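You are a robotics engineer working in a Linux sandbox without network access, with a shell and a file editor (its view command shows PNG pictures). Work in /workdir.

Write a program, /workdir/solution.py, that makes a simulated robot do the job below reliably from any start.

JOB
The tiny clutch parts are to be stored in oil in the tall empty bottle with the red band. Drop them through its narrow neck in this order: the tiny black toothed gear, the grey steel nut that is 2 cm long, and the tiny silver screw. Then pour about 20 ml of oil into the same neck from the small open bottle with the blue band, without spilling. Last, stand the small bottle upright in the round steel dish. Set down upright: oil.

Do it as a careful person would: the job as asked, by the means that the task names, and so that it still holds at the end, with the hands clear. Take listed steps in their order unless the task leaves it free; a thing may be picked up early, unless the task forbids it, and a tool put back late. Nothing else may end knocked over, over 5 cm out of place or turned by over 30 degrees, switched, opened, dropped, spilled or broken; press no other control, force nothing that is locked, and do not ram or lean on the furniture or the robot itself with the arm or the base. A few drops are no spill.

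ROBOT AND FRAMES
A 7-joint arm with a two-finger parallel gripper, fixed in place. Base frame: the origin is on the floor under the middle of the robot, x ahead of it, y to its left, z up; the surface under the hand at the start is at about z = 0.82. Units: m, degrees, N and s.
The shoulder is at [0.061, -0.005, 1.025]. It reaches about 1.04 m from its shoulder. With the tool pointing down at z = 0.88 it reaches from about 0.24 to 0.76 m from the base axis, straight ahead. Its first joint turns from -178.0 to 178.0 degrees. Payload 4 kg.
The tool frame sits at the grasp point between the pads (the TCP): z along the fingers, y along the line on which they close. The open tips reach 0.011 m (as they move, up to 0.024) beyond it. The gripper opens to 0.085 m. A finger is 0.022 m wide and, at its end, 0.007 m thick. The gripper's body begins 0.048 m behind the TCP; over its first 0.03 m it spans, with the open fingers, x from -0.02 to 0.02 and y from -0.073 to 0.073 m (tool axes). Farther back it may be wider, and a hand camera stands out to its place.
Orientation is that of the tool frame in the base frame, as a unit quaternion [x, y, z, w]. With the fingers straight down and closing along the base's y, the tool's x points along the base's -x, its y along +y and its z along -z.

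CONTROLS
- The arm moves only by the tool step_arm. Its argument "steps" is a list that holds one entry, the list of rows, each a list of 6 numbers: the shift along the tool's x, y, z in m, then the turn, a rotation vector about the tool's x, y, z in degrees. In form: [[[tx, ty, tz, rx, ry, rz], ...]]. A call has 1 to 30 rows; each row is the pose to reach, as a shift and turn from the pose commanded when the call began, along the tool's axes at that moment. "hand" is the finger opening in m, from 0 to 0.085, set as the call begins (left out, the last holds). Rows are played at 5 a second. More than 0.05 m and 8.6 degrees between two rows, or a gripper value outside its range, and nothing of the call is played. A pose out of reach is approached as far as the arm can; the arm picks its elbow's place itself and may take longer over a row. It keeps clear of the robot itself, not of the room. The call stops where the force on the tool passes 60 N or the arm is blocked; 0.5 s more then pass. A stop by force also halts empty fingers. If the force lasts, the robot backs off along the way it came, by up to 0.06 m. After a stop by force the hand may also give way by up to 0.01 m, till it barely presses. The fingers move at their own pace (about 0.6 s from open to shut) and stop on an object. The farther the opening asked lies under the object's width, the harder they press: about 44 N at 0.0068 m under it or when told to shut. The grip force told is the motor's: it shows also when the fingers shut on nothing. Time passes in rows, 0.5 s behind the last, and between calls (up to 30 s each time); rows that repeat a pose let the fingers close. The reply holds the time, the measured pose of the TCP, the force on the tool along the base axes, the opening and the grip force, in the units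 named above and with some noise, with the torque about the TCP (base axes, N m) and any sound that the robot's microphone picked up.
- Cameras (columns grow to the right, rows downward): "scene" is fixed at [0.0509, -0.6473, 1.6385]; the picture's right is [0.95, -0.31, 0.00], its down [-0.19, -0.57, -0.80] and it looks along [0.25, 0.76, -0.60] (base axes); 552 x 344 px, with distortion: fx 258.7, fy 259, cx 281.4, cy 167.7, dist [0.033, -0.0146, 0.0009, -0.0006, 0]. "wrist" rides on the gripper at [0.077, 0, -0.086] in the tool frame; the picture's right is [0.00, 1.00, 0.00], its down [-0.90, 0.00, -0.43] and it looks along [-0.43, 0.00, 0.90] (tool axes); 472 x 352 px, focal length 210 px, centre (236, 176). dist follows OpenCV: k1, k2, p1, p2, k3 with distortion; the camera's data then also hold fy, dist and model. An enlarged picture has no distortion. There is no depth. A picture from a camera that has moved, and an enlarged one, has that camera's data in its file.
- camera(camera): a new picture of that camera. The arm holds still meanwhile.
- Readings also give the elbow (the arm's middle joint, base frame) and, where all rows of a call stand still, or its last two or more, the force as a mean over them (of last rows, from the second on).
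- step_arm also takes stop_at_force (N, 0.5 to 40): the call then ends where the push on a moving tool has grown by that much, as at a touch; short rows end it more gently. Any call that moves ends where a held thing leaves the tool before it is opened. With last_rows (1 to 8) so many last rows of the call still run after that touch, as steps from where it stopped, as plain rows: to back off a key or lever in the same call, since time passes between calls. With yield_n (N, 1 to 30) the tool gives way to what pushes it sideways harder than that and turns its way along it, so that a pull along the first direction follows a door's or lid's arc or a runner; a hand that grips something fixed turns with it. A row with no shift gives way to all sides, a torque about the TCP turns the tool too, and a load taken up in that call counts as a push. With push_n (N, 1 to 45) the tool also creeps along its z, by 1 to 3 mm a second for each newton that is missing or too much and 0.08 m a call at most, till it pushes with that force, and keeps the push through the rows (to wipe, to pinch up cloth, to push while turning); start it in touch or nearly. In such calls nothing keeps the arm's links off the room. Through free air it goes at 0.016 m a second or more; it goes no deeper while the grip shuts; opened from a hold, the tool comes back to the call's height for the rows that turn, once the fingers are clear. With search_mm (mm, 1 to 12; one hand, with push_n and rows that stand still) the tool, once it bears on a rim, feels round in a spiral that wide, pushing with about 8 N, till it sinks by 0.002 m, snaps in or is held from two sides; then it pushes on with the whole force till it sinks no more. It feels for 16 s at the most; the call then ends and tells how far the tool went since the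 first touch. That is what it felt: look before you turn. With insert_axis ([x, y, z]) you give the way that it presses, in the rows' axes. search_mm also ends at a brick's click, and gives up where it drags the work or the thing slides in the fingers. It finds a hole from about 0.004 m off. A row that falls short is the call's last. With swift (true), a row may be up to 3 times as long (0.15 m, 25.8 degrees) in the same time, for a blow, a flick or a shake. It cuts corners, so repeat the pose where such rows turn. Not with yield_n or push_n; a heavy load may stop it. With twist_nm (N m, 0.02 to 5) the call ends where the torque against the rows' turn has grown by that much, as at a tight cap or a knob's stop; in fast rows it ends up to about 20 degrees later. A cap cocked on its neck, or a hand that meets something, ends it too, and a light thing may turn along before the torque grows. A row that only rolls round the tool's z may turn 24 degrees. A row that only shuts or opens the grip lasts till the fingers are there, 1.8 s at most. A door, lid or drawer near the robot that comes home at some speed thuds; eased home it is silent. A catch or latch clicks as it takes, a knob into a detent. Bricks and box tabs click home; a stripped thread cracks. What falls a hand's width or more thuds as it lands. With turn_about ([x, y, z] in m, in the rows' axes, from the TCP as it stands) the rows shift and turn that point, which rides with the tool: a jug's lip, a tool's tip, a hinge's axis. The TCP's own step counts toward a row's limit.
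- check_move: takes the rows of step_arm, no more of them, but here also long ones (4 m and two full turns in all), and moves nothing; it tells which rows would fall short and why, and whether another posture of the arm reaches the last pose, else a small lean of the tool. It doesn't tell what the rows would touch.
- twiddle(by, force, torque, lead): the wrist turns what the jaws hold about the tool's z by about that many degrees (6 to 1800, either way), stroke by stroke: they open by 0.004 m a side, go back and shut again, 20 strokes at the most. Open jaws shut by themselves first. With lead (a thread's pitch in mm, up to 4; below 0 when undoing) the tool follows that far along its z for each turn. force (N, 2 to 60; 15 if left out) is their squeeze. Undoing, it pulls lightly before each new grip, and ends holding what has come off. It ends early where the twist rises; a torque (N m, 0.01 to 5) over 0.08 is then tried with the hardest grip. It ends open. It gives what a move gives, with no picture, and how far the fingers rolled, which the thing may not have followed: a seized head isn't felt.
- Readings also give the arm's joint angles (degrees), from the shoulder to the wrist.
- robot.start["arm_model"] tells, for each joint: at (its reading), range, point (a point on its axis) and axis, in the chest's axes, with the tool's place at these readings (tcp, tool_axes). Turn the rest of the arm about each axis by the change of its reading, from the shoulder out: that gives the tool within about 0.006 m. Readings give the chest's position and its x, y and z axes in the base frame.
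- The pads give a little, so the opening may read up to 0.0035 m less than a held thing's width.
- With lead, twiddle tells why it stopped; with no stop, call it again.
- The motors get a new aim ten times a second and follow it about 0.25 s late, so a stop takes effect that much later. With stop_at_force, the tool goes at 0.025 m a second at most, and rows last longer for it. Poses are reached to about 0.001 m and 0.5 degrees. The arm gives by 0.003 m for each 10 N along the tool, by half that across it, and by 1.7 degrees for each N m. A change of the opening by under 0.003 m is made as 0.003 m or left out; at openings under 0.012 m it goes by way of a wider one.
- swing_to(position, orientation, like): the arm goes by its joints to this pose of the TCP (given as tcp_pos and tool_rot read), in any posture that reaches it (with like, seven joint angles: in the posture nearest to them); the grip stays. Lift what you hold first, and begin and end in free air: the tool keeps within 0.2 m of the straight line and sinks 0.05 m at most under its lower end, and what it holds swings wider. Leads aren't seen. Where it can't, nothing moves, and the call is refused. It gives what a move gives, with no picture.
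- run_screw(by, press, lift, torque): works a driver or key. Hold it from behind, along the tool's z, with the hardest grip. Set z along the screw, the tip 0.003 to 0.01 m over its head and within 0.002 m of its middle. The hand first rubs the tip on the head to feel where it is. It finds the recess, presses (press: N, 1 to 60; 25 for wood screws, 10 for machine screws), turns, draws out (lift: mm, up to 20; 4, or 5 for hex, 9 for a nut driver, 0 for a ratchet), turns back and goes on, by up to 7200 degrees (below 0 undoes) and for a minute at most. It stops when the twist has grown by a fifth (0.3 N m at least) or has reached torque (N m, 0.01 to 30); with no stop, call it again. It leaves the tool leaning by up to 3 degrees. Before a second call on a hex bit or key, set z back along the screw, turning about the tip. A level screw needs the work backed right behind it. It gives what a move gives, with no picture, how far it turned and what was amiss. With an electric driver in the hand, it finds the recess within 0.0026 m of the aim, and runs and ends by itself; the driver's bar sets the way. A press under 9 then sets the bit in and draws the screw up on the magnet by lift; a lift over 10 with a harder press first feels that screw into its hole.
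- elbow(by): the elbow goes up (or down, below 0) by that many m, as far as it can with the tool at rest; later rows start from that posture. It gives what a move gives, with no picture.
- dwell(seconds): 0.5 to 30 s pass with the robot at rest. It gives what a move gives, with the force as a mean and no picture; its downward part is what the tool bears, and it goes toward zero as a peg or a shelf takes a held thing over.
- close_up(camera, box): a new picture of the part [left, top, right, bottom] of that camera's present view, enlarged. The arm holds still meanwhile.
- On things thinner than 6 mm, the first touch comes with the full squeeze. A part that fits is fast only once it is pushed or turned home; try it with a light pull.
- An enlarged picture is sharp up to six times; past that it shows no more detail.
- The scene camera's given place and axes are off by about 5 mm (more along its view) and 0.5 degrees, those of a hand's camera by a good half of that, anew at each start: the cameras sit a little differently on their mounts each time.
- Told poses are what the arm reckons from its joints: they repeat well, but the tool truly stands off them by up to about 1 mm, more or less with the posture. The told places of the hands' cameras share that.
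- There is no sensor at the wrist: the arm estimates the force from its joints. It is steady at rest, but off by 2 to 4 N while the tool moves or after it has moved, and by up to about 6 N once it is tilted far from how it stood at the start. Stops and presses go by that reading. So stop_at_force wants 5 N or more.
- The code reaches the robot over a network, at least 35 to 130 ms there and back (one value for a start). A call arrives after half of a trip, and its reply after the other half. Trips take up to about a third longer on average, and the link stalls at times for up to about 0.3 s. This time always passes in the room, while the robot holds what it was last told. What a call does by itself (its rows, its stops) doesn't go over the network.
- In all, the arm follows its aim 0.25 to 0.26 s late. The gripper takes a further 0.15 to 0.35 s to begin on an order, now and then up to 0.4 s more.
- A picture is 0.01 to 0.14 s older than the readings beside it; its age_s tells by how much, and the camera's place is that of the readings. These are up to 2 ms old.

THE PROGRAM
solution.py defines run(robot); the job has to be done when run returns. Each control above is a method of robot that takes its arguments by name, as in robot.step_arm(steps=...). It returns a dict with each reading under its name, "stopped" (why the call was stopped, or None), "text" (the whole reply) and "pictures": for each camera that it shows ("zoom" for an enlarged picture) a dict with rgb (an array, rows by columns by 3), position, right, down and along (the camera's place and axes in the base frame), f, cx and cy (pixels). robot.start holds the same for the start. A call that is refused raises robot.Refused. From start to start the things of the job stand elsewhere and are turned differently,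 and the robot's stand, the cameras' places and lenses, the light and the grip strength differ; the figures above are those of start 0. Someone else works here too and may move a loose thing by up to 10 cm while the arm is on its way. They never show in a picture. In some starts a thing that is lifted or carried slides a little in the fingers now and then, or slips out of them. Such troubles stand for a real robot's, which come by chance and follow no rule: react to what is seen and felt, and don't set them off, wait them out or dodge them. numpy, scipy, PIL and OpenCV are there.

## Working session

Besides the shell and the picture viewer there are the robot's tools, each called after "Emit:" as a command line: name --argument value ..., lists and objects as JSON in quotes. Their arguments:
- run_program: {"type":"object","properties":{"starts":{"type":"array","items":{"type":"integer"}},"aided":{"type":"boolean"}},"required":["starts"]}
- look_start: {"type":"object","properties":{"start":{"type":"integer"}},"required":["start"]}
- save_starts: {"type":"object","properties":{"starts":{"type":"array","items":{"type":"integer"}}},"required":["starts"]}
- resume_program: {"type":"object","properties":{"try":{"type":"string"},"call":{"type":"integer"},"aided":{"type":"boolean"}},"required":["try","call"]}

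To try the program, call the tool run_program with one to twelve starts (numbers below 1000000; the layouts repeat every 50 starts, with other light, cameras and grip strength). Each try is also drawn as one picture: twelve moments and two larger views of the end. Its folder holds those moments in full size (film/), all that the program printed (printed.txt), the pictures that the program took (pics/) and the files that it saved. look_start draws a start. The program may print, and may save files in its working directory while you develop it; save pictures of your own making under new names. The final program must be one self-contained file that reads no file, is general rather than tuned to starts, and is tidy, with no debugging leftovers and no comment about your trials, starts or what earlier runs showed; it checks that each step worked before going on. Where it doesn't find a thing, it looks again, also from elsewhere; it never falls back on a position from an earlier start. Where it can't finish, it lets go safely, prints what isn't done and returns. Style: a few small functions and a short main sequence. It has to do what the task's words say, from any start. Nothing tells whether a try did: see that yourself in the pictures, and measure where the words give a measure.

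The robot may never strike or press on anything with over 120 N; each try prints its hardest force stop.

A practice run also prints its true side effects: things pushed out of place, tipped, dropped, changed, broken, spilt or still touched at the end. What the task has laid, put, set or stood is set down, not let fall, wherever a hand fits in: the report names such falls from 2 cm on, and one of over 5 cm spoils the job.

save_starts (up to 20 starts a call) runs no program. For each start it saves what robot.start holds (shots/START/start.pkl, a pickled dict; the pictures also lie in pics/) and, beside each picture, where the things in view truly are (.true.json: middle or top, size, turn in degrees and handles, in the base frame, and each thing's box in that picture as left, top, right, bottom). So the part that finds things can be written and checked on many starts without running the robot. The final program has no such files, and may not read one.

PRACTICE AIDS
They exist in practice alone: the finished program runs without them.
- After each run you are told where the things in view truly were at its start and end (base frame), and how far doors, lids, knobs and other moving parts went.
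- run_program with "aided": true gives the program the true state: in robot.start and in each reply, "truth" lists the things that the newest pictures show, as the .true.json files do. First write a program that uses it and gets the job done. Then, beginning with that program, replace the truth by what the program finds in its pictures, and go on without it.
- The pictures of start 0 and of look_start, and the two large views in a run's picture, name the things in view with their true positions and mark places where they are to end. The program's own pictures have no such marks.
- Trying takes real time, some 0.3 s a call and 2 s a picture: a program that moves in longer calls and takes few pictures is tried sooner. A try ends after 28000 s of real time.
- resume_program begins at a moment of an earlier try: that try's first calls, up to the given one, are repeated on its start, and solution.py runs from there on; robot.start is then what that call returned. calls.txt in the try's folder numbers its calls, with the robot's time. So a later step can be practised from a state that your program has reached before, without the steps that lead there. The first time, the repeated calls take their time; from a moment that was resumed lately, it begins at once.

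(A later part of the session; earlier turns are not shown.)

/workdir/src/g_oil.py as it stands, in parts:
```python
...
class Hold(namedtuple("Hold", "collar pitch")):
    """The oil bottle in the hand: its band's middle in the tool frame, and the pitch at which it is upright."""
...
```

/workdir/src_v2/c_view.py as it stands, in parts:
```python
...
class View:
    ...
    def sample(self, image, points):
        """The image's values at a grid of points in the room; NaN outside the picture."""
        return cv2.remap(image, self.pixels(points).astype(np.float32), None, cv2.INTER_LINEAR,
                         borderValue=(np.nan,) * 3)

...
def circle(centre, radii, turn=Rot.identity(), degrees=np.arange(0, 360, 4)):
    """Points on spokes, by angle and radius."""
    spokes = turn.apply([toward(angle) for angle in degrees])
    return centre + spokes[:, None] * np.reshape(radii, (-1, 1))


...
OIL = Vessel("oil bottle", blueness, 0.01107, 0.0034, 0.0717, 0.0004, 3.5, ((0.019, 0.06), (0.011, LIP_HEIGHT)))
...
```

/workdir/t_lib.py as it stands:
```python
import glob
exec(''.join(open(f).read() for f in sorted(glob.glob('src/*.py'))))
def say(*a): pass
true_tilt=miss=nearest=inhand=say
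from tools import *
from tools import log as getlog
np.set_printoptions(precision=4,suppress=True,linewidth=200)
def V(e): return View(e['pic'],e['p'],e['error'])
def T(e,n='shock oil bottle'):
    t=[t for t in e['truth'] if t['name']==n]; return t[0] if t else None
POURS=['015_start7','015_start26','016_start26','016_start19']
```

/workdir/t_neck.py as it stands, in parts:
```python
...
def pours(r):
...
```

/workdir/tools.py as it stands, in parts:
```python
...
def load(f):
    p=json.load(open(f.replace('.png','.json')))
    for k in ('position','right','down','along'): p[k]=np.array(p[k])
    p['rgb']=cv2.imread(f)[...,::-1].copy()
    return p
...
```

View /workdir/m.png

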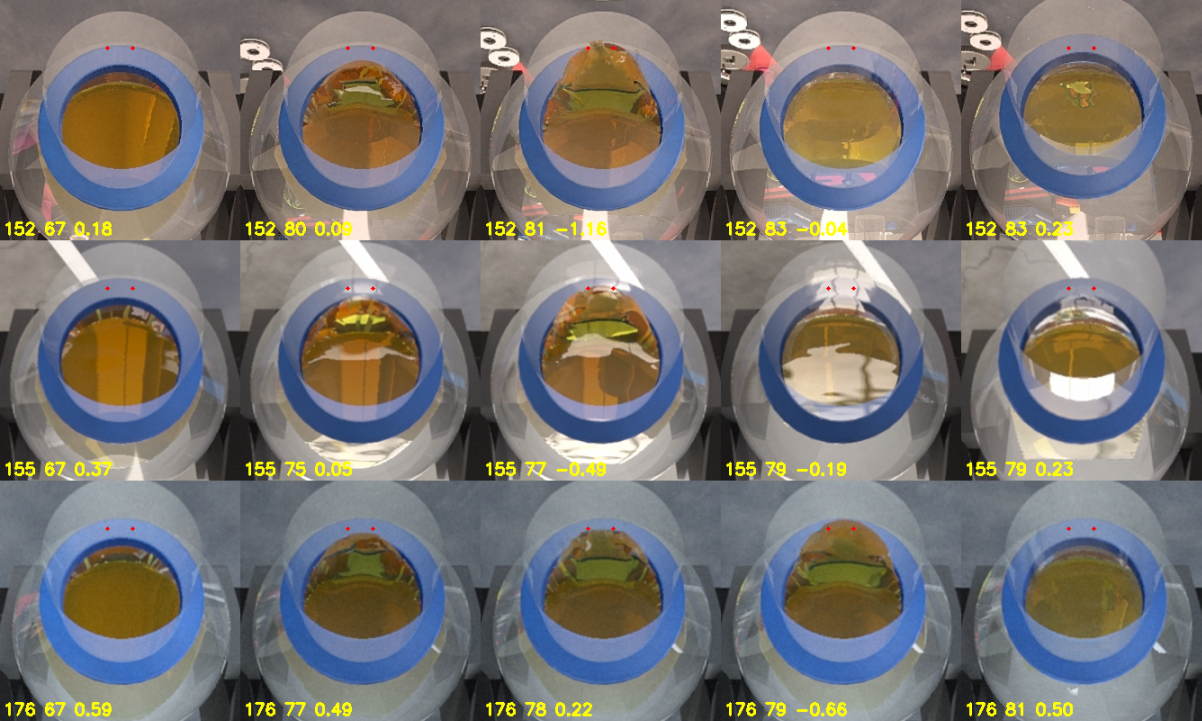

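```bash
cd /workdir && cat > t_neck2.py <<'E'
from t_neck import *
from multiprocessing import Pool
def job(r):
    try: P=pours(r)
    except Exception as x: return r,[]
    out=[]
    for e,hold,tilt,b in P:
        v=V(e); c=v.tcp+v.tool.apply(hold.collar)
        band=circle(c,OIL.radius-np.array([0.0008,0.0013,0.0018]),v.tool*hold.turn,range(0,360,2))
        out.append((tilt,b,v.sample(v.rgb,band).mean(1)))
    return r,out
if __name__=='__main__':
    rs=[r[5:] for a in ('031','032','042','045','046','047') for r in sorted(glob.glob(f'runs/{a}*'))]
    with Pool(2) as p: R=p.map(job,rs)
    pickle.dump(R,open('neck.pkl','wb'))
E
python t_neck2.py; cat > t_neck3.py <<'E'
import pickle,numpy as np
R=[(r,o) for r,o in pickle.load(open('neck.pkl','rb')) if len(o)>5]
def bg(rgb): s=rgb[85:96].mean(0); return s[2]/s[1]
def rel(rgb): return bg(rgb)/np.median(rgb[:,2]/rgb[:,1])
for name,f in (('B/G',bg),('rel',rel)):
    pre,end,on,before=[],[],[],[]
    for r,o in R:
        b=[x[1] for x in o]; k=next((i for i,x in enumerate(b) if x<(0 if r>'045' else 0.15)),None)
        if k is None: continue
        v=[f(x[2]) for x in o]
        pre.append((round(min(v[:k-1]),2),r)); before.append(round(v[k-1],2)); on.append((round(v[k],2),round(b[k],2))); end+=[(round(x,2),r) for x in v[k+1:]]
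    print(name,len(pre)); print(' pre',[(float(a),b) for a,b in sorted(pre)[:5]]); print(' one before',np.sort(before)[:14]); print(' on',np.array(sorted(on)[-16:]).tolist(),'min',min(on)); print(' end',[(float(a),b) for a,b in sorted(end)[:4]])
E
python t_neck3.py
```

```text
B/G 62
 pre [(1.0199999809265137, '045_start131'), (1.0399999618530273, '047_start155'), (1.0800000429153442, '047_start152'), (1.090000033378601, '045_start136'), (1.100000023841858, '031_start2')]
 one before [1.02 1.03 1.05 1.06 1.07 1.07 1.08 1.08 1.1  1.1  1.11 1.11 1.11 1.11]
 on [[0.9300000071525574, -0.49], [0.9399999976158142, -0.41], [0.9700000286102295, -0.19], [0.9800000190734863, -0.2], [0.9800000190734863, -0.13], [0.9800000190734863, -0.12], [0.9900000095367432, -0.21], [1.0, -0.09], [1.0099999904632568, -0.11], [1.0199999809265137, -0.08], [1.0199999809265137, -0.03], [1.059999942779541, 0.08], [1.0700000524520874, 0.11], [1.0800000429153442, 0.1], [1.100000023841858, 0.13], [1.1200000047683716, 0.15]] min (np.float32(0.42), -0.9)
 end [(0.9900000095367432, '047_start155'), (1.0099999904632568, '046_start171'), (1.0299999713897705, '046_start168'), (1.0399999618530273, '047_start152')]
rel 62
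 pre [(0.6499999761581421, '031_start2'), (0.6600000262260437, '046_start168'), (0.6700000166893005, '047_start155'), (0.6800000071525574, '046_start167'), (0.6899999976158142, '031_start119')]
 one before [0.6  0.65 0.65 0.65 0.66 0.66 0.68 0.68 0.69 0.69 0.69 0.69 0.69 0.69]
 on [[0.5899999737739563, -0.13], [0.6000000238418579, -0.49], [0.6000000238418579, -0.19], [0.6000000238418579, -0.17], [0.6000000238418579, -0.12], [0.6200000047683716, -0.21], [0.6200000047683716, -0.09], [0.6600000262260437, 0.13], [0.6700000166893005, -0.11], [0.6700000166893005, -0.03], [0.6800000071525574, -0.2], [0.6899999976158142, 0.1], [0.699999988079071, 0.15], [0.7099999785423279, -0.08], [0.7200000286102295, 0.08], [0.7200000286102295, 0.11]] min (np.float32(0.27), -1.31)
 end [(0.6100000143051147, '046_start168'), (0.6399999856948853, '046_start171'), (0.6399999856948853, '047_start155'), (0.6499999761581421, '031_start119')]
```

```bash
cd /workdir && cat > t_neck4.py <<'E'
from t_neck import *
from multiprocessing import Pool
RAD=np.arange(0.0008,0.0034,0.0004)
def job(r):
    Ls=[e for e in getlog('runs/'+r) if e['tag'].startswith('track') and e['pic']['f']>400]
    out=[];k=-1;state='pre'
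    for l in open(f'runs/{r}/log.txt'):
        if l.startswith('  onset'): state='post'; out[-1][0]='on'
        if l.startswith('    blue') and state=='post': out[-1][0]='end'
        if l.startswith('  track'):
            k+=1; m=re.findall(r'\[(.*?)\]',l); w=l.split(); hold=Hold(np.array(m[1].split(),float)/1000,float(w[-5])); tilt=float(w[-2])
            if k>=len(Ls): break
            v=V(Ls[k]); c=v.tcp+v.tool.apply(hold.collar)
            out.append([state,tilt,v.sample(v.rgb,circle(c,OIL.radius-RAD,v.tool*hold.turn,range(164,197,2)))])
    return r,out
if __name__=='__main__':
    rs=[r[5:] for a in ('031','032','042','045','046','047') for r in sorted(glob.glob(f'runs/{a}*'))]
    with Pool(2) as p: R=p.map(job,rs)
    pickle.dump(R,open('neck.pkl','wb'))
E
python t_neck4.py; cat > t_neck5.py <<'E'
import pickle,numpy as np
R=[(r,o) for r,o in pickle.load(open('neck.pkl','rb')) if any(x[0]=='on' for x in o)]
TRUE={'045_start40':19,'045_start131':21,'045_start132':18,'045_start134':20,'045_start135':22,'045_start136':20,'045_start138':21,'045_start139':21}
for rad in ((0,3),(1,4),(2,5),(3,6)):
  for half in (5,3):
    def f(a): s=a[8-half:9+half,rad[0]:rad[1]].mean((0,1)); return s[2]/s[1]
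    for thr in (0.85,0.8):
        sh,pre,end,full,ml=[],[],[],[],[]
        for r,o in R:
            k=[x[0] for x in o].index('on'); v=[f(x[2]) for x in o]; first=next(i for i,x in enumerate(o) if x[1]>60 and i>k-30)
            j=next((i for i in range(first,k+5) if v[i]<thr),k+9)
            if r>'045': sh.append(j-k)
            if r in TRUE: ml.append(TRUE[r]+2.05*(j-k))
            pre.append(min(v[first:k-3])); full.append(max(v[k+2:k+4])); end+=[x for x,y in zip(v,o) if y[0]=='end']
        print(rad,half,thr,'shift',dict(zip(*map(np.ndarray.tolist,np.unique(sh,return_counts=True)))),'pre min %.2f end min %.2f full max %.2f'%(min(pre),min(end),max(full)),'ml %.1f sd %.2f'%(np.mean(ml),np.std(ml)))
E
python t_neck5.py
```

```text
(0, 3) 5 0.85 shift {0: 23, 1: 7, 2: 2} pre min 1.02 end min 0.99 full max 0.72 ml 21.0 sd 1.02
(0, 3) 5 0.8 shift {0: 23, 1: 7, 2: 2} pre min 1.02 end min 0.99 full max 0.72 ml 21.0 sd 1.02
(0, 3) 3 0.85 shift {0: 23, 1: 7, 2: 2} pre min 1.02 end min 0.99 full max 0.75 ml 21.0 sd 1.02
(0, 3) 3 0.8 shift {0: 23, 1: 7, 2: 2} pre min 1.02 end min 0.99 full max 0.75 ml 21.0 sd 1.02
(1, 4) 5 0.85 shift {0: 30, 1: 2} pre min 1.03 end min 0.99 full max 0.72 ml 20.2 sd 1.20
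(1, 4) 5 0.8 shift {0: 27, 1: 5} pre min 1.03 end min 0.99 full max 0.72 ml 20.2 sd 1.20
(1, 4) 3 0.85 shift {0: 30, 1: 2} pre min 1.03 end min 0.99 full max 0.75 ml 20.2 sd 1.20
(1, 4) 3 0.8 shift {0: 27, 1: 5} pre min 1.03 end min 0.99 full max 0.75 ml 20.2 sd 1.20
(2, 5) 5 0.85 shift {-1: 8, 0: 24} pre min 1.03 end min 0.99 full max 0.66 ml 19.7 sd 0.97
(2, 5) 5 0.8 shift {-1: 8, 0: 24} pre min 1.03 end min 0.99 full max 0.66 ml 19.7 sd 0.97
(2, 5) 3 0.85 shift {-1: 8, 0: 24} pre min 1.03 end min 0.99 full max 0.74 ml 19.7 sd 0.97
(2, 5) 3 0.8 shift {-1: 8, 0: 24} pre min 1.03 end min 0.99 full max 0.74 ml 19.7 sd 0.97
(3, 6) 5 0.85 shift {-2: 6, -1: 15, 0: 11} pre min 1.10 end min 0.99 full max 0.75 ml 18.7 sd 0.97
(3, 6) 5 0.8 shift {-2: 4, -1: 14, 0: 14} pre min 1.10 end min 0.99 full max 0.75 ml 19.0 sd 1.24
(3, 6) 3 0.85 shift {-2: 6, -1: 15, 0: 11} pre min 1.10 end min 0.98 full max 0.77 ml 18.7 sd 0.97
(3, 6) 3 0.8 shift {-2: 4, -1: 16, 0: 12} pre min 1.10 end min 0.98 full max 0.77 ml 19.0 sd 1.24
```

```bash
cd /workdir && ls && cat src/g_oil.py
```

```text
build.py
collect1.py
dev_base.py
dev_dose.py
dev_fall.py
dev_floor.py
dev_hook.py
dev_inject.py
dev_nut.py
dev_resume.py
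dev_screw.py
dev_screw2.py
err.pkl
exp_fall.py
exp_pour.py
exp_screw.py
lean.txt
lean_data.pkl
lib0.py
lib1.py
lsthings.py
m.png
m1.png
m2.png
m_scene0.png
m_scene1.png
m_wrist0.png
m_wrist1.png
mont.py
neck.pkl
pics
runs
shots
sol_final_v1.py
sol_v1_dev.py
solution.py
src
src_old
src_v1
src_v2
start0
t_badfit.py
t_blue.py
t_blue2.py
t_body.py
t_cal.py
t_cal2.py
t_check.py
t_dose.py
t_dose2.py
t_dose3.py
t_dose4.py
t_feat.py
t_fit.py
t_fit2.py
t_floor.py
t_floor2.py
t_floor3.py
t_floor4.py
t_hand.py
t_lean.py
t_lean2.py
t_lean3.py
t_lean4.py
t_lean5.py
t_lean6.py
t_lean7.py
t_lean8.py
t_lean9.py
t_level.py
t_lib.py
t_links.py
t_links2.py
t_mask.py
t_mat.py
t_neck.py
t_neck2.py
t_neck3.py
t_neck4.py
t_neck5.py
t_norm.py
t_off.py
t_pics.py
t_plan.py
t_pour.sh
t_reach.py
t_res.py
t_ring.py
t_screw.py
t_seg.py
t_show.py
t_small.py
t_stats.py
t_sum.py
t_track.py
t_vp.py
tools.py
vol.py


# ---------------------------------------------------------------- the oil bottle

class Hold(namedtuple("Hold", "collar pitch")):
    """The oil bottle in the hand: its band's middle in the tool frame, and the pitch at which it is upright."""

    @property
    def turn(self):
        return Rot.from_euler("y", 90 + self.pitch, degrees=True)

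    def point(self, height, forward=0.0):
        return self.collar + self.turn.apply([-forward, 0, height - OIL.top])


def is_firm(hold):
    return abs(hold.pitch - BOTTLE_PITCH) < 22 and np.linalg.norm(hold.point(BOTTLE_GRIP_HEIGHT)) < 0.014


def first_hold():
    hold = Hold(np.zeros(3), BOTTLE_PITCH)
    return hold._replace(collar=-hold.point(BOTTLE_GRIP_HEIGHT))


def shoulder_edge(view, hold):
    """How strong an edge the view has where this hold puts the bottle's shoulder."""
    centre = view.tcp + view.tool.apply(hold.point(0.053))
    spokes = circle(centre, [0.0186, 0.0192], view.tool * hold.turn, np.r_[28:73:4, 108:141:4, 220:253:4, 288:333:4])
    step = np.diff(np.log(view.sample(view.rgb, spokes) + 30), axis=1)
    return np.nan_to_num(np.abs(step).max(-1)).clip(0, 0.2).mean()


def new_hold(view, hold):
    """The hold that the view shows, sought all around the given one; None if the band is not seen."""
    top, turn = view.tcp + view.tool.apply(hold.collar), view.tool * hold.turn
    for lower in (0, 0.01, 0.02, 0.03, 0.04, -0.01):
        for centre in ring_guesses(view, OIL, patch(top - lower * turn.apply(UP), 0.04, turn), 0.2)[:2]:
            seen = hold
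            for _ in range(3):
                centre, edge = fit_ring(view, OIL, centre, view.tool * seen.turn)
                holds = [Hold(view.tool.inv().apply(centre - view.tcp), pitch) for pitch in np.arange(0, 85, 0.5)]
                seen = max(holds, key=lambda hold: shoulder_edge(view, hold))
            if len(edge) > 40:
                return seen


def track(arm):
    """Look how the bottle sits in the hand; return the view, and whether it has slid."""
    top = arm.pose.point + arm.pose.turn.apply(arm.hold.collar)
    view = arm.look(top, 2.5)
    centre, edge = fit_ring(view, OIL, top, view.tool * arm.hold.turn)
    slid = len(edge) <= 40 or np.linalg.norm(centre - top) > 0.0012
    if slid or not arm.firm:
        hold = new_hold(view, arm.hold) or new_hold(arm.look(top, 1.4), arm.hold)
        arm.hold, arm.firm = hold or arm.hold, hold and is_firm(hold)
    say("  track", len(edge), 1000 * view.tool.inv().apply(centre - top), 1000 * arm.hold.collar, arm.hold.pitch, slid, "tilt", arm.pose.pitch - arm.hold.pitch, true_tilt())  #DEV
    if not (arm.firm and arm.holding):
        raise Trouble("the oil bottle does not stay in the hand as it was taken")
    return view, slid


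def plan_side(arm, hold, foot, others):
    """The pose from the side that has the held bottle stand at `foot`, well clear of the other vessels."""
    options = []
    for turn in range(-105, 106, 10):
        pose = bringing(hold.point(0), foot, bearing(foot) + turn, hold.pitch)
        poses = [pose, pose.backed(0.03), pose.backed(0.06)]
        if reachable(*poses, *(p.at_height(CARRY_HEIGHT) for p in poses)):
            gap = min(room(p, BOTTLE_OPENING, {vessel: arm.places[vessel] for vessel in others}) for p in poses)
            options.append((min(gap, 0.03) - 0.0001 * abs(abs(turn) - 55) - 0.001 * (turn * arm.side < 0), gap, pose))
    _, gap, pose = max(options, key=lambda option: option[0], default=(0, 0, None))
    say("  side", gap, pose and pose.heading - bearing(foot))  #DEV
    if gap < 0.004:
        raise Trouble("there is no room for the hand beside the oil bottle")
    return pose


def release(arm):
    arm.grip(BOTTLE_OPENING if arm.hold else PART_OPENING)
    arm.hold, arm.firm = None, False
    arm.go(arm.pose.backed(0.06), step=0.012)


def let_go(arm):
    """Put what the fingers hold back where it was taken from, and lift the hand clear."""
    if arm.holding:
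        pose = arm.taken_at
        if arm.hold:
            pose = bringing(arm.hold.point(0), arm.places[OIL], pose.heading, arm.hold.pitch)
        if np.linalg.norm(arm.pose.point - arm.taken_at.point) > 0.04:
            arm.travel(pose.shifted(0.04 * UP))
        for height in (0.008, -0.005):
            arm.go(pose.shifted(height * UP), step=0.003, stop_at_force=6)
    if arm.holding or arm.hold:
        release(arm)
    arm.rise()
    arm.swing(viewpoint(arm, MIDDLE, 0.48))


def take_bottle(arm):
    """Take the oil bottle from the side and lift it, unless it is in the hand already."""
    if arm.hold:
        return
    arm.grip(BOTTLE_OPENING)
    check_neighbours(arm, arm.places[OIL])
    place = find_vessel(arm, OIL)
    pose = plan_side(arm, first_hold(), place, (TALL, DISH))
    arm.travel(pose.backed(0.06).at_height(CARRY_HEIGHT))
    arm.swing(pose.backed(0.06).at_height(CARRY_HEIGHT))
    arm.go(pose.backed(0.06), step=0.03)
    if not sight(arm, OIL, place) or apart(place, arm.places[OIL]) > 0.005:
        raise Trouble("the oil bottle is not where it was")
    arm.taken_at = pose.shifted((arm.places[OIL] - place) / 2)
    arm.go(arm.taken_at, step=0.012)
    arm.grip(0.0)
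    say("  gripped bottle", arm.reply["width"], arm.reply["finger_force"])  #DEV
    arm.hold = first_hold()
    if not 0.033 < arm.reply["width"] < 0.041:
        release(arm)
        raise Trouble("the oil bottle was not caught")
    track(arm)
    arm.go(arm.taken_at.shifted(0.03 * UP), step=0.01)
    track(arm)
    arm.rise()
    track(arm)


def oil_in_neck(arm, view):
    """Whether oil has run up the neck far enough to hide the far side of the blue band."""
    centre = view.tcp + view.tool.apply(arm.hold.collar)
    band = circle(centre, OIL.radius - np.array([0.0008, 0.0013, 0.0018]), view.tool * arm.hold.turn, range(0, 360, 2))
    blue = view.sample(blueness(view.rgb), band).mean(1)
    say("    blue", float(blue[85:96].mean() / np.median(blue)))  #DEV
    return blue[85:96].mean() < 0


def tilt_to(arm, heading, *tilts):
    """Tilt the held bottle with its lip over the tall bottle's neck."""
    poses = []
    for tilt in tilts:
        back = np.interp(tilt, [0, 40], [0.04, 0.003])
        height = np.interp(tilt, [0, 40, 60, 90], [0.11, 0.04, 0.015, 0.006])
        lip = arm.places[TALL] + (NECK_TOP + height) * UP - back * toward(heading)
        poses.append(bringing(arm.hold.point(LIP_HEIGHT, LIP_RADIUS), lip, heading, arm.hold.pitch + tilt))
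    arm.go(*poses, step=0.02, turn=4)


def dose(arm, heading, tilt):
    """Tilt on until oil shows in the neck, then by as much again as lets the asked amount run out."""
    while arm.last_tilt is None:
        view, slid = track(arm)
        if not slid and oil_in_neck(arm, view):
            arm.last_tilt = tilt + DEGREES_TO_LIP + OIL_ML / ML_PER_DEGREE
            say("  onset", tilt, arm.last_tilt)  #DEV
        elif tilt > 95:
            raise Trouble("no oil comes")
        tilt += -4 if slid else 1
        tilt_to(arm, heading, tilt)
    for tilt in [*np.arange(tilt + 1, arm.last_tilt), *[arm.last_tilt] * 5, *[arm.last_tilt - 11] * 2]:
        track(arm)
        tilt_to(arm, heading, tilt)
    if oil_in_neck(arm, track(arm)[0]):
        raise Trouble("too little oil has run out")


def pour_oil(arm):
    take_bottle(arm)
    heading = bearing(find_vessel(arm, TALL)) + 85 * arm.side
    try:
        for tilt in (0, 20, 40, 52, 62):
            track(arm)
            tilt_to(arm, heading, tilt)
            aim = arm.places[TALL]
            if tilt >= 40 and not (sight(arm, TALL, aim) and apart(aim, arm.places[TALL]) < 0.004):
                raise Trouble("the tall bottle is not where it was")
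        dose(arm, heading, tilt)
    finally:
        if arm.holding:
            tilt_to(arm, heading, *(tilt for tilt in (60, 40) if tilt < arm.pose.pitch - arm.hold.pitch), 0)


def stand_in_dish(arm):
    take_bottle(arm)
    foot = find_vessel(arm, DISH) + DISH_FLOOR * UP
    arm.travel(plan_side(arm, arm.hold, foot, [TALL]).shifted(0.07 * UP))
    for height in (0.012, -0.01):
        track(arm)
        pose = plan_side(arm, arm.hold, foot, [TALL])
        arm.go(pose.shifted(height * UP), step=0.003, stop_at_force=6)
    say("  set", 1000 * (arm.pose.point - pose.point), arm.reply["stopped"])  #DEV
    if arm.pose.point[2] > pose.point[2] + 0.007:
        raise Trouble("something is under the oil bottle")
    arm.places[OIL] = arm.places[DISH]
    release(arm)
    if apart(find_vessel(arm, OIL), find_vessel(arm, DISH)) > 0.03:
        raise Trouble("the oil bottle does not stand in the dish")
```

```bash
cd /workdir && cat src/a_head.py src/b_arm.py src/c_view.py src/h_main.py && cat build.py
```

```text
"""Drop the gear, the nut and the screw into the tall bottle, pour oil on them, stand the oil bottle in the dish.

Everything is found with the wrist camera: the vessels by their rings, the parts by their size and look. The oil is
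dosed by tilting on for a set angle after it shows in the small bottle's neck. Units are metres and degrees.
"""
from collections import namedtuple
from itertools import product

import cv2
import numpy as np
from scipy.optimize import least_squares
from scipy.spatial.transform import Rotation as Rot

# the robot
UP = np.array([0.0, 0.0, 1.0])
SHOULDER = np.array([0.06, 0.0, 1.025])
UPPER_ARM, FOREARM, WRIST_TO_TCP, TIP = 0.4208, 0.3143, 0.3095, 0.024
CAMERA_PLACE = np.array([0.0764, 0.0, -0.0866])
CAMERA_TURN = Rot.from_euler("YZ", [-25.53, 90], degrees=True)
FOCAL, FRAME = 209.5, np.array([472, 352])

# the table, the things and how they are handled
TABLE = 0.82
MIDDLE = np.array([0.47, 0.0, TABLE])
SAFE_HEIGHT, CARRY_HEIGHT = TABLE + 0.23, TABLE + 0.25
NECK_TOP, DISH_FLOOR = 0.168, 0.004
LIP_HEIGHT, LIP_RADIUS = 0.088, 0.0075
PART_OPENING, BOTTLE_OPENING, BOTTLE_GRIP_HEIGHT, BOTTLE_PITCH = 0.015, 0.056, 0.027, 40
OIL_ML, ML_PER_DEGREE, DEGREES_TO_LIP = 20, 2.05, 3.2


class Trouble(Exception):
    """A step did not work."""


class Slip(Trouble):
    """What the fingers held has left them."""


# ---------------------------------------------------------------- poses

class Pose(namedtuple("Pose", "point heading pitch")):
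    """The TCP's place, with the fingers pointing along `heading` and `pitch` degrees down, the camera on top."""

    @property
    def turn(self):
        return Rot.from_euler("ZYZ", [self.heading, 90 + self.pitch, 180], degrees=True)

    def shifted(self, by):
        return self._replace(point=self.point + by)

    def at_height(self, z):
        return self._replace(point=np.r_[self.point[:2], z])

    def backed(self, by):
        return self.shifted(self.turn.apply([0, 0, -by]))


def bringing(offset, target, heading, pitch):
    """The pose that brings a point of the tool frame to the target."""
    pose = Pose(np.array(target), heading, pitch)
    return pose.shifted(-pose.turn.apply(offset))


def toward(heading):
    return np.array([np.cos(np.radians(heading)), np.sin(np.radians(heading)), 0.0])


def bearing(point):
    return np.degrees(np.arctan2(point[1] - SHOULDER[1], point[0] - SHOULDER[0]))


def apart(a, b):
    return np.hypot(a[0] - b[0], a[1] - b[1])


def count_near(point, others, radius):
    return sum(apart(point, other) < radius for other in others)


def joints(pose):
    """The joint angles that reach the pose with the elbow up."""
    wrist = pose.backed(WRIST_TO_TCP).point - SHOULDER
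    bend = np.arccos(np.clip((wrist @ wrist - UPPER_ARM ** 2 - FOREARM ** 2) / (2 * UPPER_ARM * FOREARM), -1, 1))
    swing = np.arctan2(wrist[1], wrist[0])
    lean = (np.arctan2(np.hypot(*wrist[:2]), wrist[2])
            - np.arctan2(FOREARM * np.sin(bend), UPPER_ARM + FOREARM * np.cos(bend)))
    hand = (Rot.from_euler("ZY", [swing, lean + bend]).inv() * pose.turn * Rot.from_euler("z", np.pi)).as_euler("ZYZ")
    return np.degrees([swing, lean, 0, bend, -hand[0], hand[1], -hand[2]])


def reachable(*poses):
    for pose in poses:
        angles = joints(pose)
        if (np.abs(angles) > [120, 120, 1, 138, 150, 114, 170]).any() or angles[3] < 14 or angles[5] < 12:
            return False
        if apart(pose.backed(WRIST_TO_TCP).point, SHOULDER) < 0.08:
            return False
    return True


def between(start, goal, count):
    return [Pose(*(a + (b - a) * k / count for a, b in zip(start, goal))) for k in range(1, count + 1)]


def at_reach(pose, reach):
    return pose._replace(point=SHOULDER + reach * toward(bearing(pose.point))).at_height(pose.point[2])


def arc(start, goal):
    """Poses on an arc about the shoulder."""
    reaches = np.linspace(apart(start.point, SHOULDER), apart(goal.point, SHOULDER), 7)[1:]
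    angles = np.linspace(bearing(start.point), bearing(goal.point), 7)[1:]
    return [pose._replace(point=SHOULDER + reach * toward(angle)).at_height(pose.point[2])
            for pose, reach, angle in zip(between(start, goal, 6), reaches, angles)]


def way(start, goal):
    """The arc between two poses, or a wider one where the hand has room to turn."""
    if reachable(*arc(start, goal)):
        return arc(start, goal)
    return [at_reach(start, 0.48), *arc(at_reach(start, 0.48), at_reach(goal, 0.48)), goal]


def lifted(pose, z):
    """The pose raised to z, leaning outward as far as the arm's reach asks."""
    options = [pose.at_height(max(z, pose.point[2]))._replace(pitch=pose.pitch - lean) for lean in (0, 7, 14, 21, 28)]
    return next(filter(reachable, options), options[0]) if pose.pitch > 60 else options[0]


# ---------------------------------------------------------------- room for the hand

def hand_balls(pose, opening):
    """Centres and radii of balls that cover the fingers, the hand and the forearm."""
    y, z = opening / 2, np.interp(opening, [0.016, 0.06, 0.085], [TIP, 0.019, 0.011])
    half = [(x, y + 0.0035, z - 0.0035, 0.0035) for x in (-0.0075, 0, 0.0075)]
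    half += [(x, y + 0.009, z - 0.012, 0.005) for x in (-0.004, 0.004)]
    half += [(0, y + 0.01, z - 0.035, 0.012), (0, 0.042 + y / 3, -0.055, 0.019), (0, 0, -0.09, 0.042),
             (0.08, 0.02, -0.1, 0.026), (-0.038, 0.012, -0.1, 0.025), (0.05, 0.02, -0.16, 0.036),
             (0, 0, -0.16, 0.047), (0, 0, -0.21, 0.05), (0, 0, -0.26, 0.055), (0, 0, -WRIST_TO_TCP, 0.06)]
    balls = np.vstack([half, np.array(half) * [1, -1, 1, 1]])
    swing, lean = np.radians(joints(pose)[:2])
    elbow = SHOULDER + UPPER_ARM * Rot.from_euler("ZY", [swing, lean]).apply(UP)
    forearm = np.linspace(pose.backed(WRIST_TO_TCP).point, elbow, 5)
    return np.vstack([pose.point + pose.turn.apply(balls[:, :3]), forearm]), np.r_[balls[:, 3], [0.06] * 5]


def room(pose, opening, places):
    """The least gap between the arm and the vessels, given as {vessel: place}."""
    centres, radii = hand_balls(pose, opening)
    gaps = [np.hypot(np.maximum(np.hypot(*(centres - place)[:, :2].T) - radius, 0),
                     np.maximum(centres[:, 2] - TABLE - top, 0)) - radii
            for vessel, place in places.items() for radius, top in vessel.outline]
    return np.min(gaps, initial=1.0)


# ---------------------------------------------------------------- the arm

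class Arm:
    """The arm with its gripper and camera, where it has seen the vessels, and how it holds the oil bottle."""

    def __init__(self, robot):
        self.robot, self.reply = robot, robot.start
        self.error, self.places, self.hold, self.firm = np.zeros(6), {}, None, False
        self.part_place, self.misses, self.floor, self.taken_at, self.last_tilt = MIDDLE, [], None, None, None

    @property
    def pose(self):
        point, axes = np.array(self.reply["tcp_pos"]), Rot.from_quat(self.reply["tool_rot"]).as_matrix().T
        heading = np.degrees(np.arctan2(axes[1][1], axes[1][0])) + 90
        heading = (heading - bearing(point) + 180) % 360 - 180 + bearing(point)
        return Pose(point, heading, np.degrees(np.arctan2(-axes[2][2], axes[2] @ toward(heading))))

    @property
    def side(self):
        return 1 if self.pose.heading > bearing(self.pose.point) else -1

    @property
    def holding(self):
        return self.reply["width"] > 0.002 and self.reply["finger_force"] > 5

    def swing(self, pose):
        """Go to the pose by the joints, from high above the bottles, and end with the elbow up."""
        self.play([lifted(self.pose, CARRY_HEIGHT)])
        self.reply = self.robot.swing_to(position=pose.point.tolist(), orientation=pose.turn.as_quat().tolist(),
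                                         like=joints(pose).tolist())

    def play(self, goals, step=0.04, turn=7.0, **options):
        """Go through the goals on straight lines; return the poses that were not reached."""
        if self.holding:
            step, turn = min(step, 0.025), min(turn, 5)
        poses = [self.pose]
        for goal in goals:
            last = poses[-1]
            rows = max(np.linalg.norm(goal.point - last.point) / step,
                       np.hypot(goal.heading - last.heading, goal.pitch - last.pitch) / turn)
            poses += between(last, goal, int(rows) + 1)
        for first in range(1, len(poses), 29):
            part, here = poses[first:first + 29], self.pose.point
            back = Rot.from_quat(self.reply["tool_rot"]).inv()
            rows = [[*back.apply(p.point - here), *(back * p.turn).as_rotvec(degrees=True)] for p in part + part[-1:]]
            self.reply = self.robot.step_arm(steps=[np.array(rows).tolist()], **options)
            if self.reply["stopped"] or np.linalg.norm(self.pose.point - part[-1].point) > 0.005:
                return poses[first + np.argmin([np.linalg.norm(p.point - self.pose.point) for p in part]):]
        return []

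    def go(self, *goals, **options):
        """Move through free air, or with stop_at_force until something is touched."""
        for _ in range(3):
            loaded = self.holding
            goals = self.play(goals, **options)
            if loaded and not self.holding:
                raise Slip("what the fingers held slipped out")
            stop = self.reply["stopped"] or ""
            if not goals or "stop_at_force" in options and "left the tool" not in stop:
                return
            if stop and "left the tool" not in stop:
                break
        raise Trouble("the arm did not get where it was sent")

    def rise(self):
        start, height = self.pose, CARRY_HEIGHT if self.hold else SAFE_HEIGHT
        if start.point[2] < height - 0.01:
            self.go(lifted(start, min(start.point[2] + 0.06, height)), lifted(start, height))

    def travel(self, goal):
        """Go to the goal by a way above the bottles."""
        self.rise()
        if abs(self.reply["joint angles"][2]) > 45 and not self.holding:
            self.swing(lifted(self.pose, CARRY_HEIGHT))
        above = lifted(goal, CARRY_HEIGHT if self.hold else SAFE_HEIGHT)
        self.go(*way(self.pose, above), lifted(goal, min(goal.point[2] + 0.06, above.point[2])), goal)

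    def grip(self, opening):
        self.reply = self.robot.step_arm(steps=[[[0.0] * 6] * 5], hand=opening)

    def look(self, point, zoom):
        """An enlarged picture about the point."""
        local = CAMERA_TURN.inv().apply(self.pose.turn.inv().apply(point - self.pose.point) - CAMERA_PLACE)
        size = np.ceil(FRAME / zoom)
        corner = np.clip(np.round(FRAME / 2 + FOCAL * local[:2] / local[2] - size / 2), 0, FRAME - size)
        reply = self.robot.close_up(camera="wrist", box=np.r_[corner, corner + size].astype(int).tolist())
        return View(reply["pictures"]["zoom"], self.pose.point, self.error)


# ---------------------------------------------------------------- pictures

class View:
    """A wrist picture with its camera's pose, corrected by the error of the camera's mount."""

    def __init__(self, picture, tcp, error):
        self.picture, self.tcp = picture, np.array(tcp)
        self.rgb = picture["rgb"].astype(np.float32)
        told = Rot.from_matrix(np.column_stack([picture["right"], picture["down"], picture["along"]]))
        self.tool = told * CAMERA_TURN.inv()
        self.origin = self.tcp + self.tool.apply(CAMERA_PLACE + error[:3])
        self.axes = (told * Rot.from_rotvec(error[3:])).as_matrix()
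        self.f, self.middle = picture["f"], np.array([picture["cx"], picture["cy"]]) - 0.5

    def pixels(self, points):
        local = (points - self.origin) @ self.axes
        return self.middle + self.f * local[..., :2] / np.maximum(local[..., 2:], 1e-6)

    def points(self, pixels, on, normal=UP):
        """Where the rays through the pixels meet the plane that holds the point `on`."""
        rays = np.insert((pixels - self.middle) / self.f, 2, 1.0, axis=-1) @ self.axes.T
        return self.origin + rays * (((on - self.origin) @ normal) / (rays @ normal))[..., None]

    def sample(self, image, points):
        """The image's values at a grid of points in the room; NaN outside the picture."""
        return cv2.remap(image, self.pixels(points).astype(np.float32), None, cv2.INTER_LINEAR,
                         borderValue=(np.nan,) * 3)

    def plan(self, height, step):
        """A level grid of points at this height above the table that covers the picture."""
        corners = self.points(FRAME * np.array([[0, 0], [0, 1], [1, 0], [1, 1]]), (TABLE + height) * UP)
        x, y = (np.arange(low, high, step) for low, high in zip(corners.min(0)[:2], corners.max(0)[:2]))
        return np.stack(np.meshgrid(x, y, [TABLE + height], indexing="ij"), -1)[:, :, 0]


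def patch(centre, reach, turn=Rot.identity()):
    """A square grid of points, a millimetre apart."""
    n = np.arange(-reach, reach, 0.001)
    return centre + np.stack(np.meshgrid(n, n, [0.0]), -1)[:, :, 0] @ turn.as_matrix().T


def circle(centre, radii, turn=Rot.identity(), degrees=np.arange(0, 360, 4)):
    """Points on spokes, by angle and radius."""
    spokes = turn.apply([toward(angle) for angle in degrees])
    return centre + spokes[:, None] * np.reshape(radii, (-1, 1))


def redness(rgb):
    return (rgb[..., 0] - rgb[..., 1:].max(-1)) / 220


def blueness(rgb):
    return (rgb[..., 2] - rgb[..., 0]) / 220


def edginess(rgb):
    slope = np.hypot(*np.gradient(np.log(cv2.GaussianBlur(rgb, (0, 0), 0.8) + 30), axis=(0, 1)))
    return np.minimum(10 * slope.max(-1), 0.4)


# ---------------------------------------------------------------- the vessels, each known by a ring

# how the ring shows, its measures, the zoom to see it with, and the vessel's outline as (radius, height) steps
Vessel = namedtuple("Vessel", "name mark radius width top thickness zoom outline")
TALL = Vessel("tall bottle", redness, 0.01491, 0.003, 0.1525, 0.0012, 3.5,
              ((0.034, 0.115), (0.026, 0.135), (0.015, NECK_TOP)))
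OIL = Vessel("oil bottle", blueness, 0.01107, 0.0034, 0.0717, 0.0004, 3.5, ((0.019, 0.06), (0.011, LIP_HEIGHT)))
DISH = Vessel("dish", edginess, 0.059, 0.003, 0.025, 0.0, 2, ((0.058, 0.025),))
# the rings that give each vessel away from afar
CUES = {TALL: (TALL._replace(mark=edginess, radius=0.0355, top=0.112), TALL), OIL: (OIL,), DISH: (DISH,)}


def ring_guesses(view, vessel, grid, least):
    """The points of a millimetre grid about which the vessel's ring shows in most sectors, the best first."""
    image, r = np.nan_to_num(view.sample(vessel.mark(view.rgb), grid)).clip(0.05, 1), vessel.radius
    n = np.arange(-round(1000 * r) - 4, round(1000 * r) + 5) / 1000
    radius, sector = np.hypot(*np.meshgrid(n, n)), np.floor(np.arctan2(*np.meshgrid(n, n)) * 6 / np.pi) % 12
    bands = [(r - vessel.width, r), (0.001, r - 0.005), (r + 0.001, r + 0.004)]
    score = 0
    for k in range(12):
        masks = [(sector == k) & (radius > inner) & (radius < outer) for inner, outer in bands]
        ring, *beside = (cv2.filter2D(image, -1, mask / mask.sum()) for mask in masks)
        score += np.clip((ring - np.max(beside, 0)) / 0.12, -1, 1) / 12
    score += 0.01 * cv2.blur(score, (5, 5))
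    peaks = (score == cv2.dilate(score, np.ones((21, 21)))) & (score > least)
    view.scores = np.sort(score[peaks])[::-1]  #DEV
    return list(grid[peaks][np.argsort(-score[peaks])])


def outer_edge(view, image, centre, radius, span, turn):
    """Pixels at which the image falls most steeply on spokes that cross a circle."""
    spokes = circle(centre, radius + np.linspace(-span, span, 61), turn)
    profile = cv2.GaussianBlur(view.sample(image, spokes), (7, 1), 1.2)
    fall = np.nan_to_num(profile[:, :-6] - profile[:, 6:])
    weight = np.maximum(fall - 0.6 * fall.max(1, keepdims=True), 0)
    weight[np.abs(np.arange(fall.shape[1]) - fall.argmax(1)[:, None]) > 5] = 0
    good = fall.max(1) > 0.07
    return view.pixels((spokes[good, 3:-3] * weight[good, :, None]).sum(1) / weight[good].sum(1)[:, None])


def ring_misfit(view, edge, centre, vessel, axis=UP):
    """How far the edge pixels lie outside the outline of the ring whose top is at `centre`, in mm."""
    faces = (centre, centre - vessel.thickness * axis)
    reach = [np.linalg.norm(view.points(edge, face, axis) - face, axis=1) for face in faces]
    return 1000 * (np.minimum(*reach) - vessel.radius)


def fit_ring(view, vessel, centre, turn=Rot.identity()):
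    """The middle of the ring that is seen near `centre`, first sought in its plane, and the edge pixels on it."""
    def misfit(shift, axes):
        return ring_misfit(view, edge, centre + axes @ shift, vessel, turn.apply(UP))

    for span, scale, freedom in ((0.003, 0.5, 2), (0.002, 0.15, 3), (0.0015, 0.07, 3)):
        edge = outer_edge(view, vessel.mark(view.rgb), centre, vessel.radius, span, turn)
        if len(edge) < 30:
            return centre, ()
        axes = turn.as_matrix()[:, :freedom]
        fit = least_squares(misfit, np.zeros(freedom), loss="cauchy", f_scale=scale, x_scale=0.001, args=(axes,))
        centre = centre + axes @ fit.x
    return centre, edge[np.abs(fit.fun) < 0.3]


def mount_error(sightings, place):
    """The error of the camera's mount that best explains sightings of the tall bottle, and the misfit left."""
    def misfits(x):
        top = np.r_[x[6:], TABLE + TALL.top]
        return np.concatenate([ring_misfit(View(view.picture, view.tcp, x[:6]), edge, top, TALL)
                               for view, edge in sightings] + [x[:3] / 0.003, x[3:6] / 0.005])
    fit = least_squares(misfits, np.r_[np.zeros(6), place[:2]], x_scale=0.001)
    return fit.x[:6], np.sqrt(np.mean(fit.fun ** 2))


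# ---------------------------------------------------------------- the job

def attempt(arm, step):
    """Run a step until it works; return what went wrong last, or None."""
    problem = None
    for _ in range(4):
        try:
            if problem and not (arm.firm and arm.holding):
                let_go(arm)
            return step(arm)
        except (Trouble, arm.robot.Refused) as trouble:
            say("TROUBLE", trouble)  #DEV
            problem = trouble
    return problem


def run(robot):
    arm = Arm(robot)
    steps = {"find the bottles and the dish": survey,
             "drop in the gear": lambda arm: store_part(arm, GEAR),
             "drop in the nut": lambda arm: store_part(arm, NUT),
             "drop in the screw": lambda arm: store_part(arm, SCREW),
             "pour the oil": pour_oil,
             "stand the oil bottle in the dish": stand_in_dish}
    for number, step in enumerate(steps.values()):
        say("STEP", list(steps)[number], arm.reply["clock"])  #DEV
        problem = attempt(arm, step)
        if problem:
            attempt(arm, let_go)
            print(f"Stopped, as {problem}. Not done: {', '.join(list(steps)[number:])}.")
            return
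import sys,glob,re
core=''.join(open(f).read() for f in sorted(glob.glob('src/*.py')))
if len(sys.argv)>1 and sys.argv[1]=='final':
    core=''.join(l for l in core.splitlines(True) if not l.rstrip().endswith('#DEV'))
else:
    core+=''.join('\n\n'+open(f).read() for f in sys.argv[1:])+open('dev_hook.py').read()
open('solution.py','w').write(core); compile(core,'solution.py','exec'); print(len(core.splitlines()),'lines')
```

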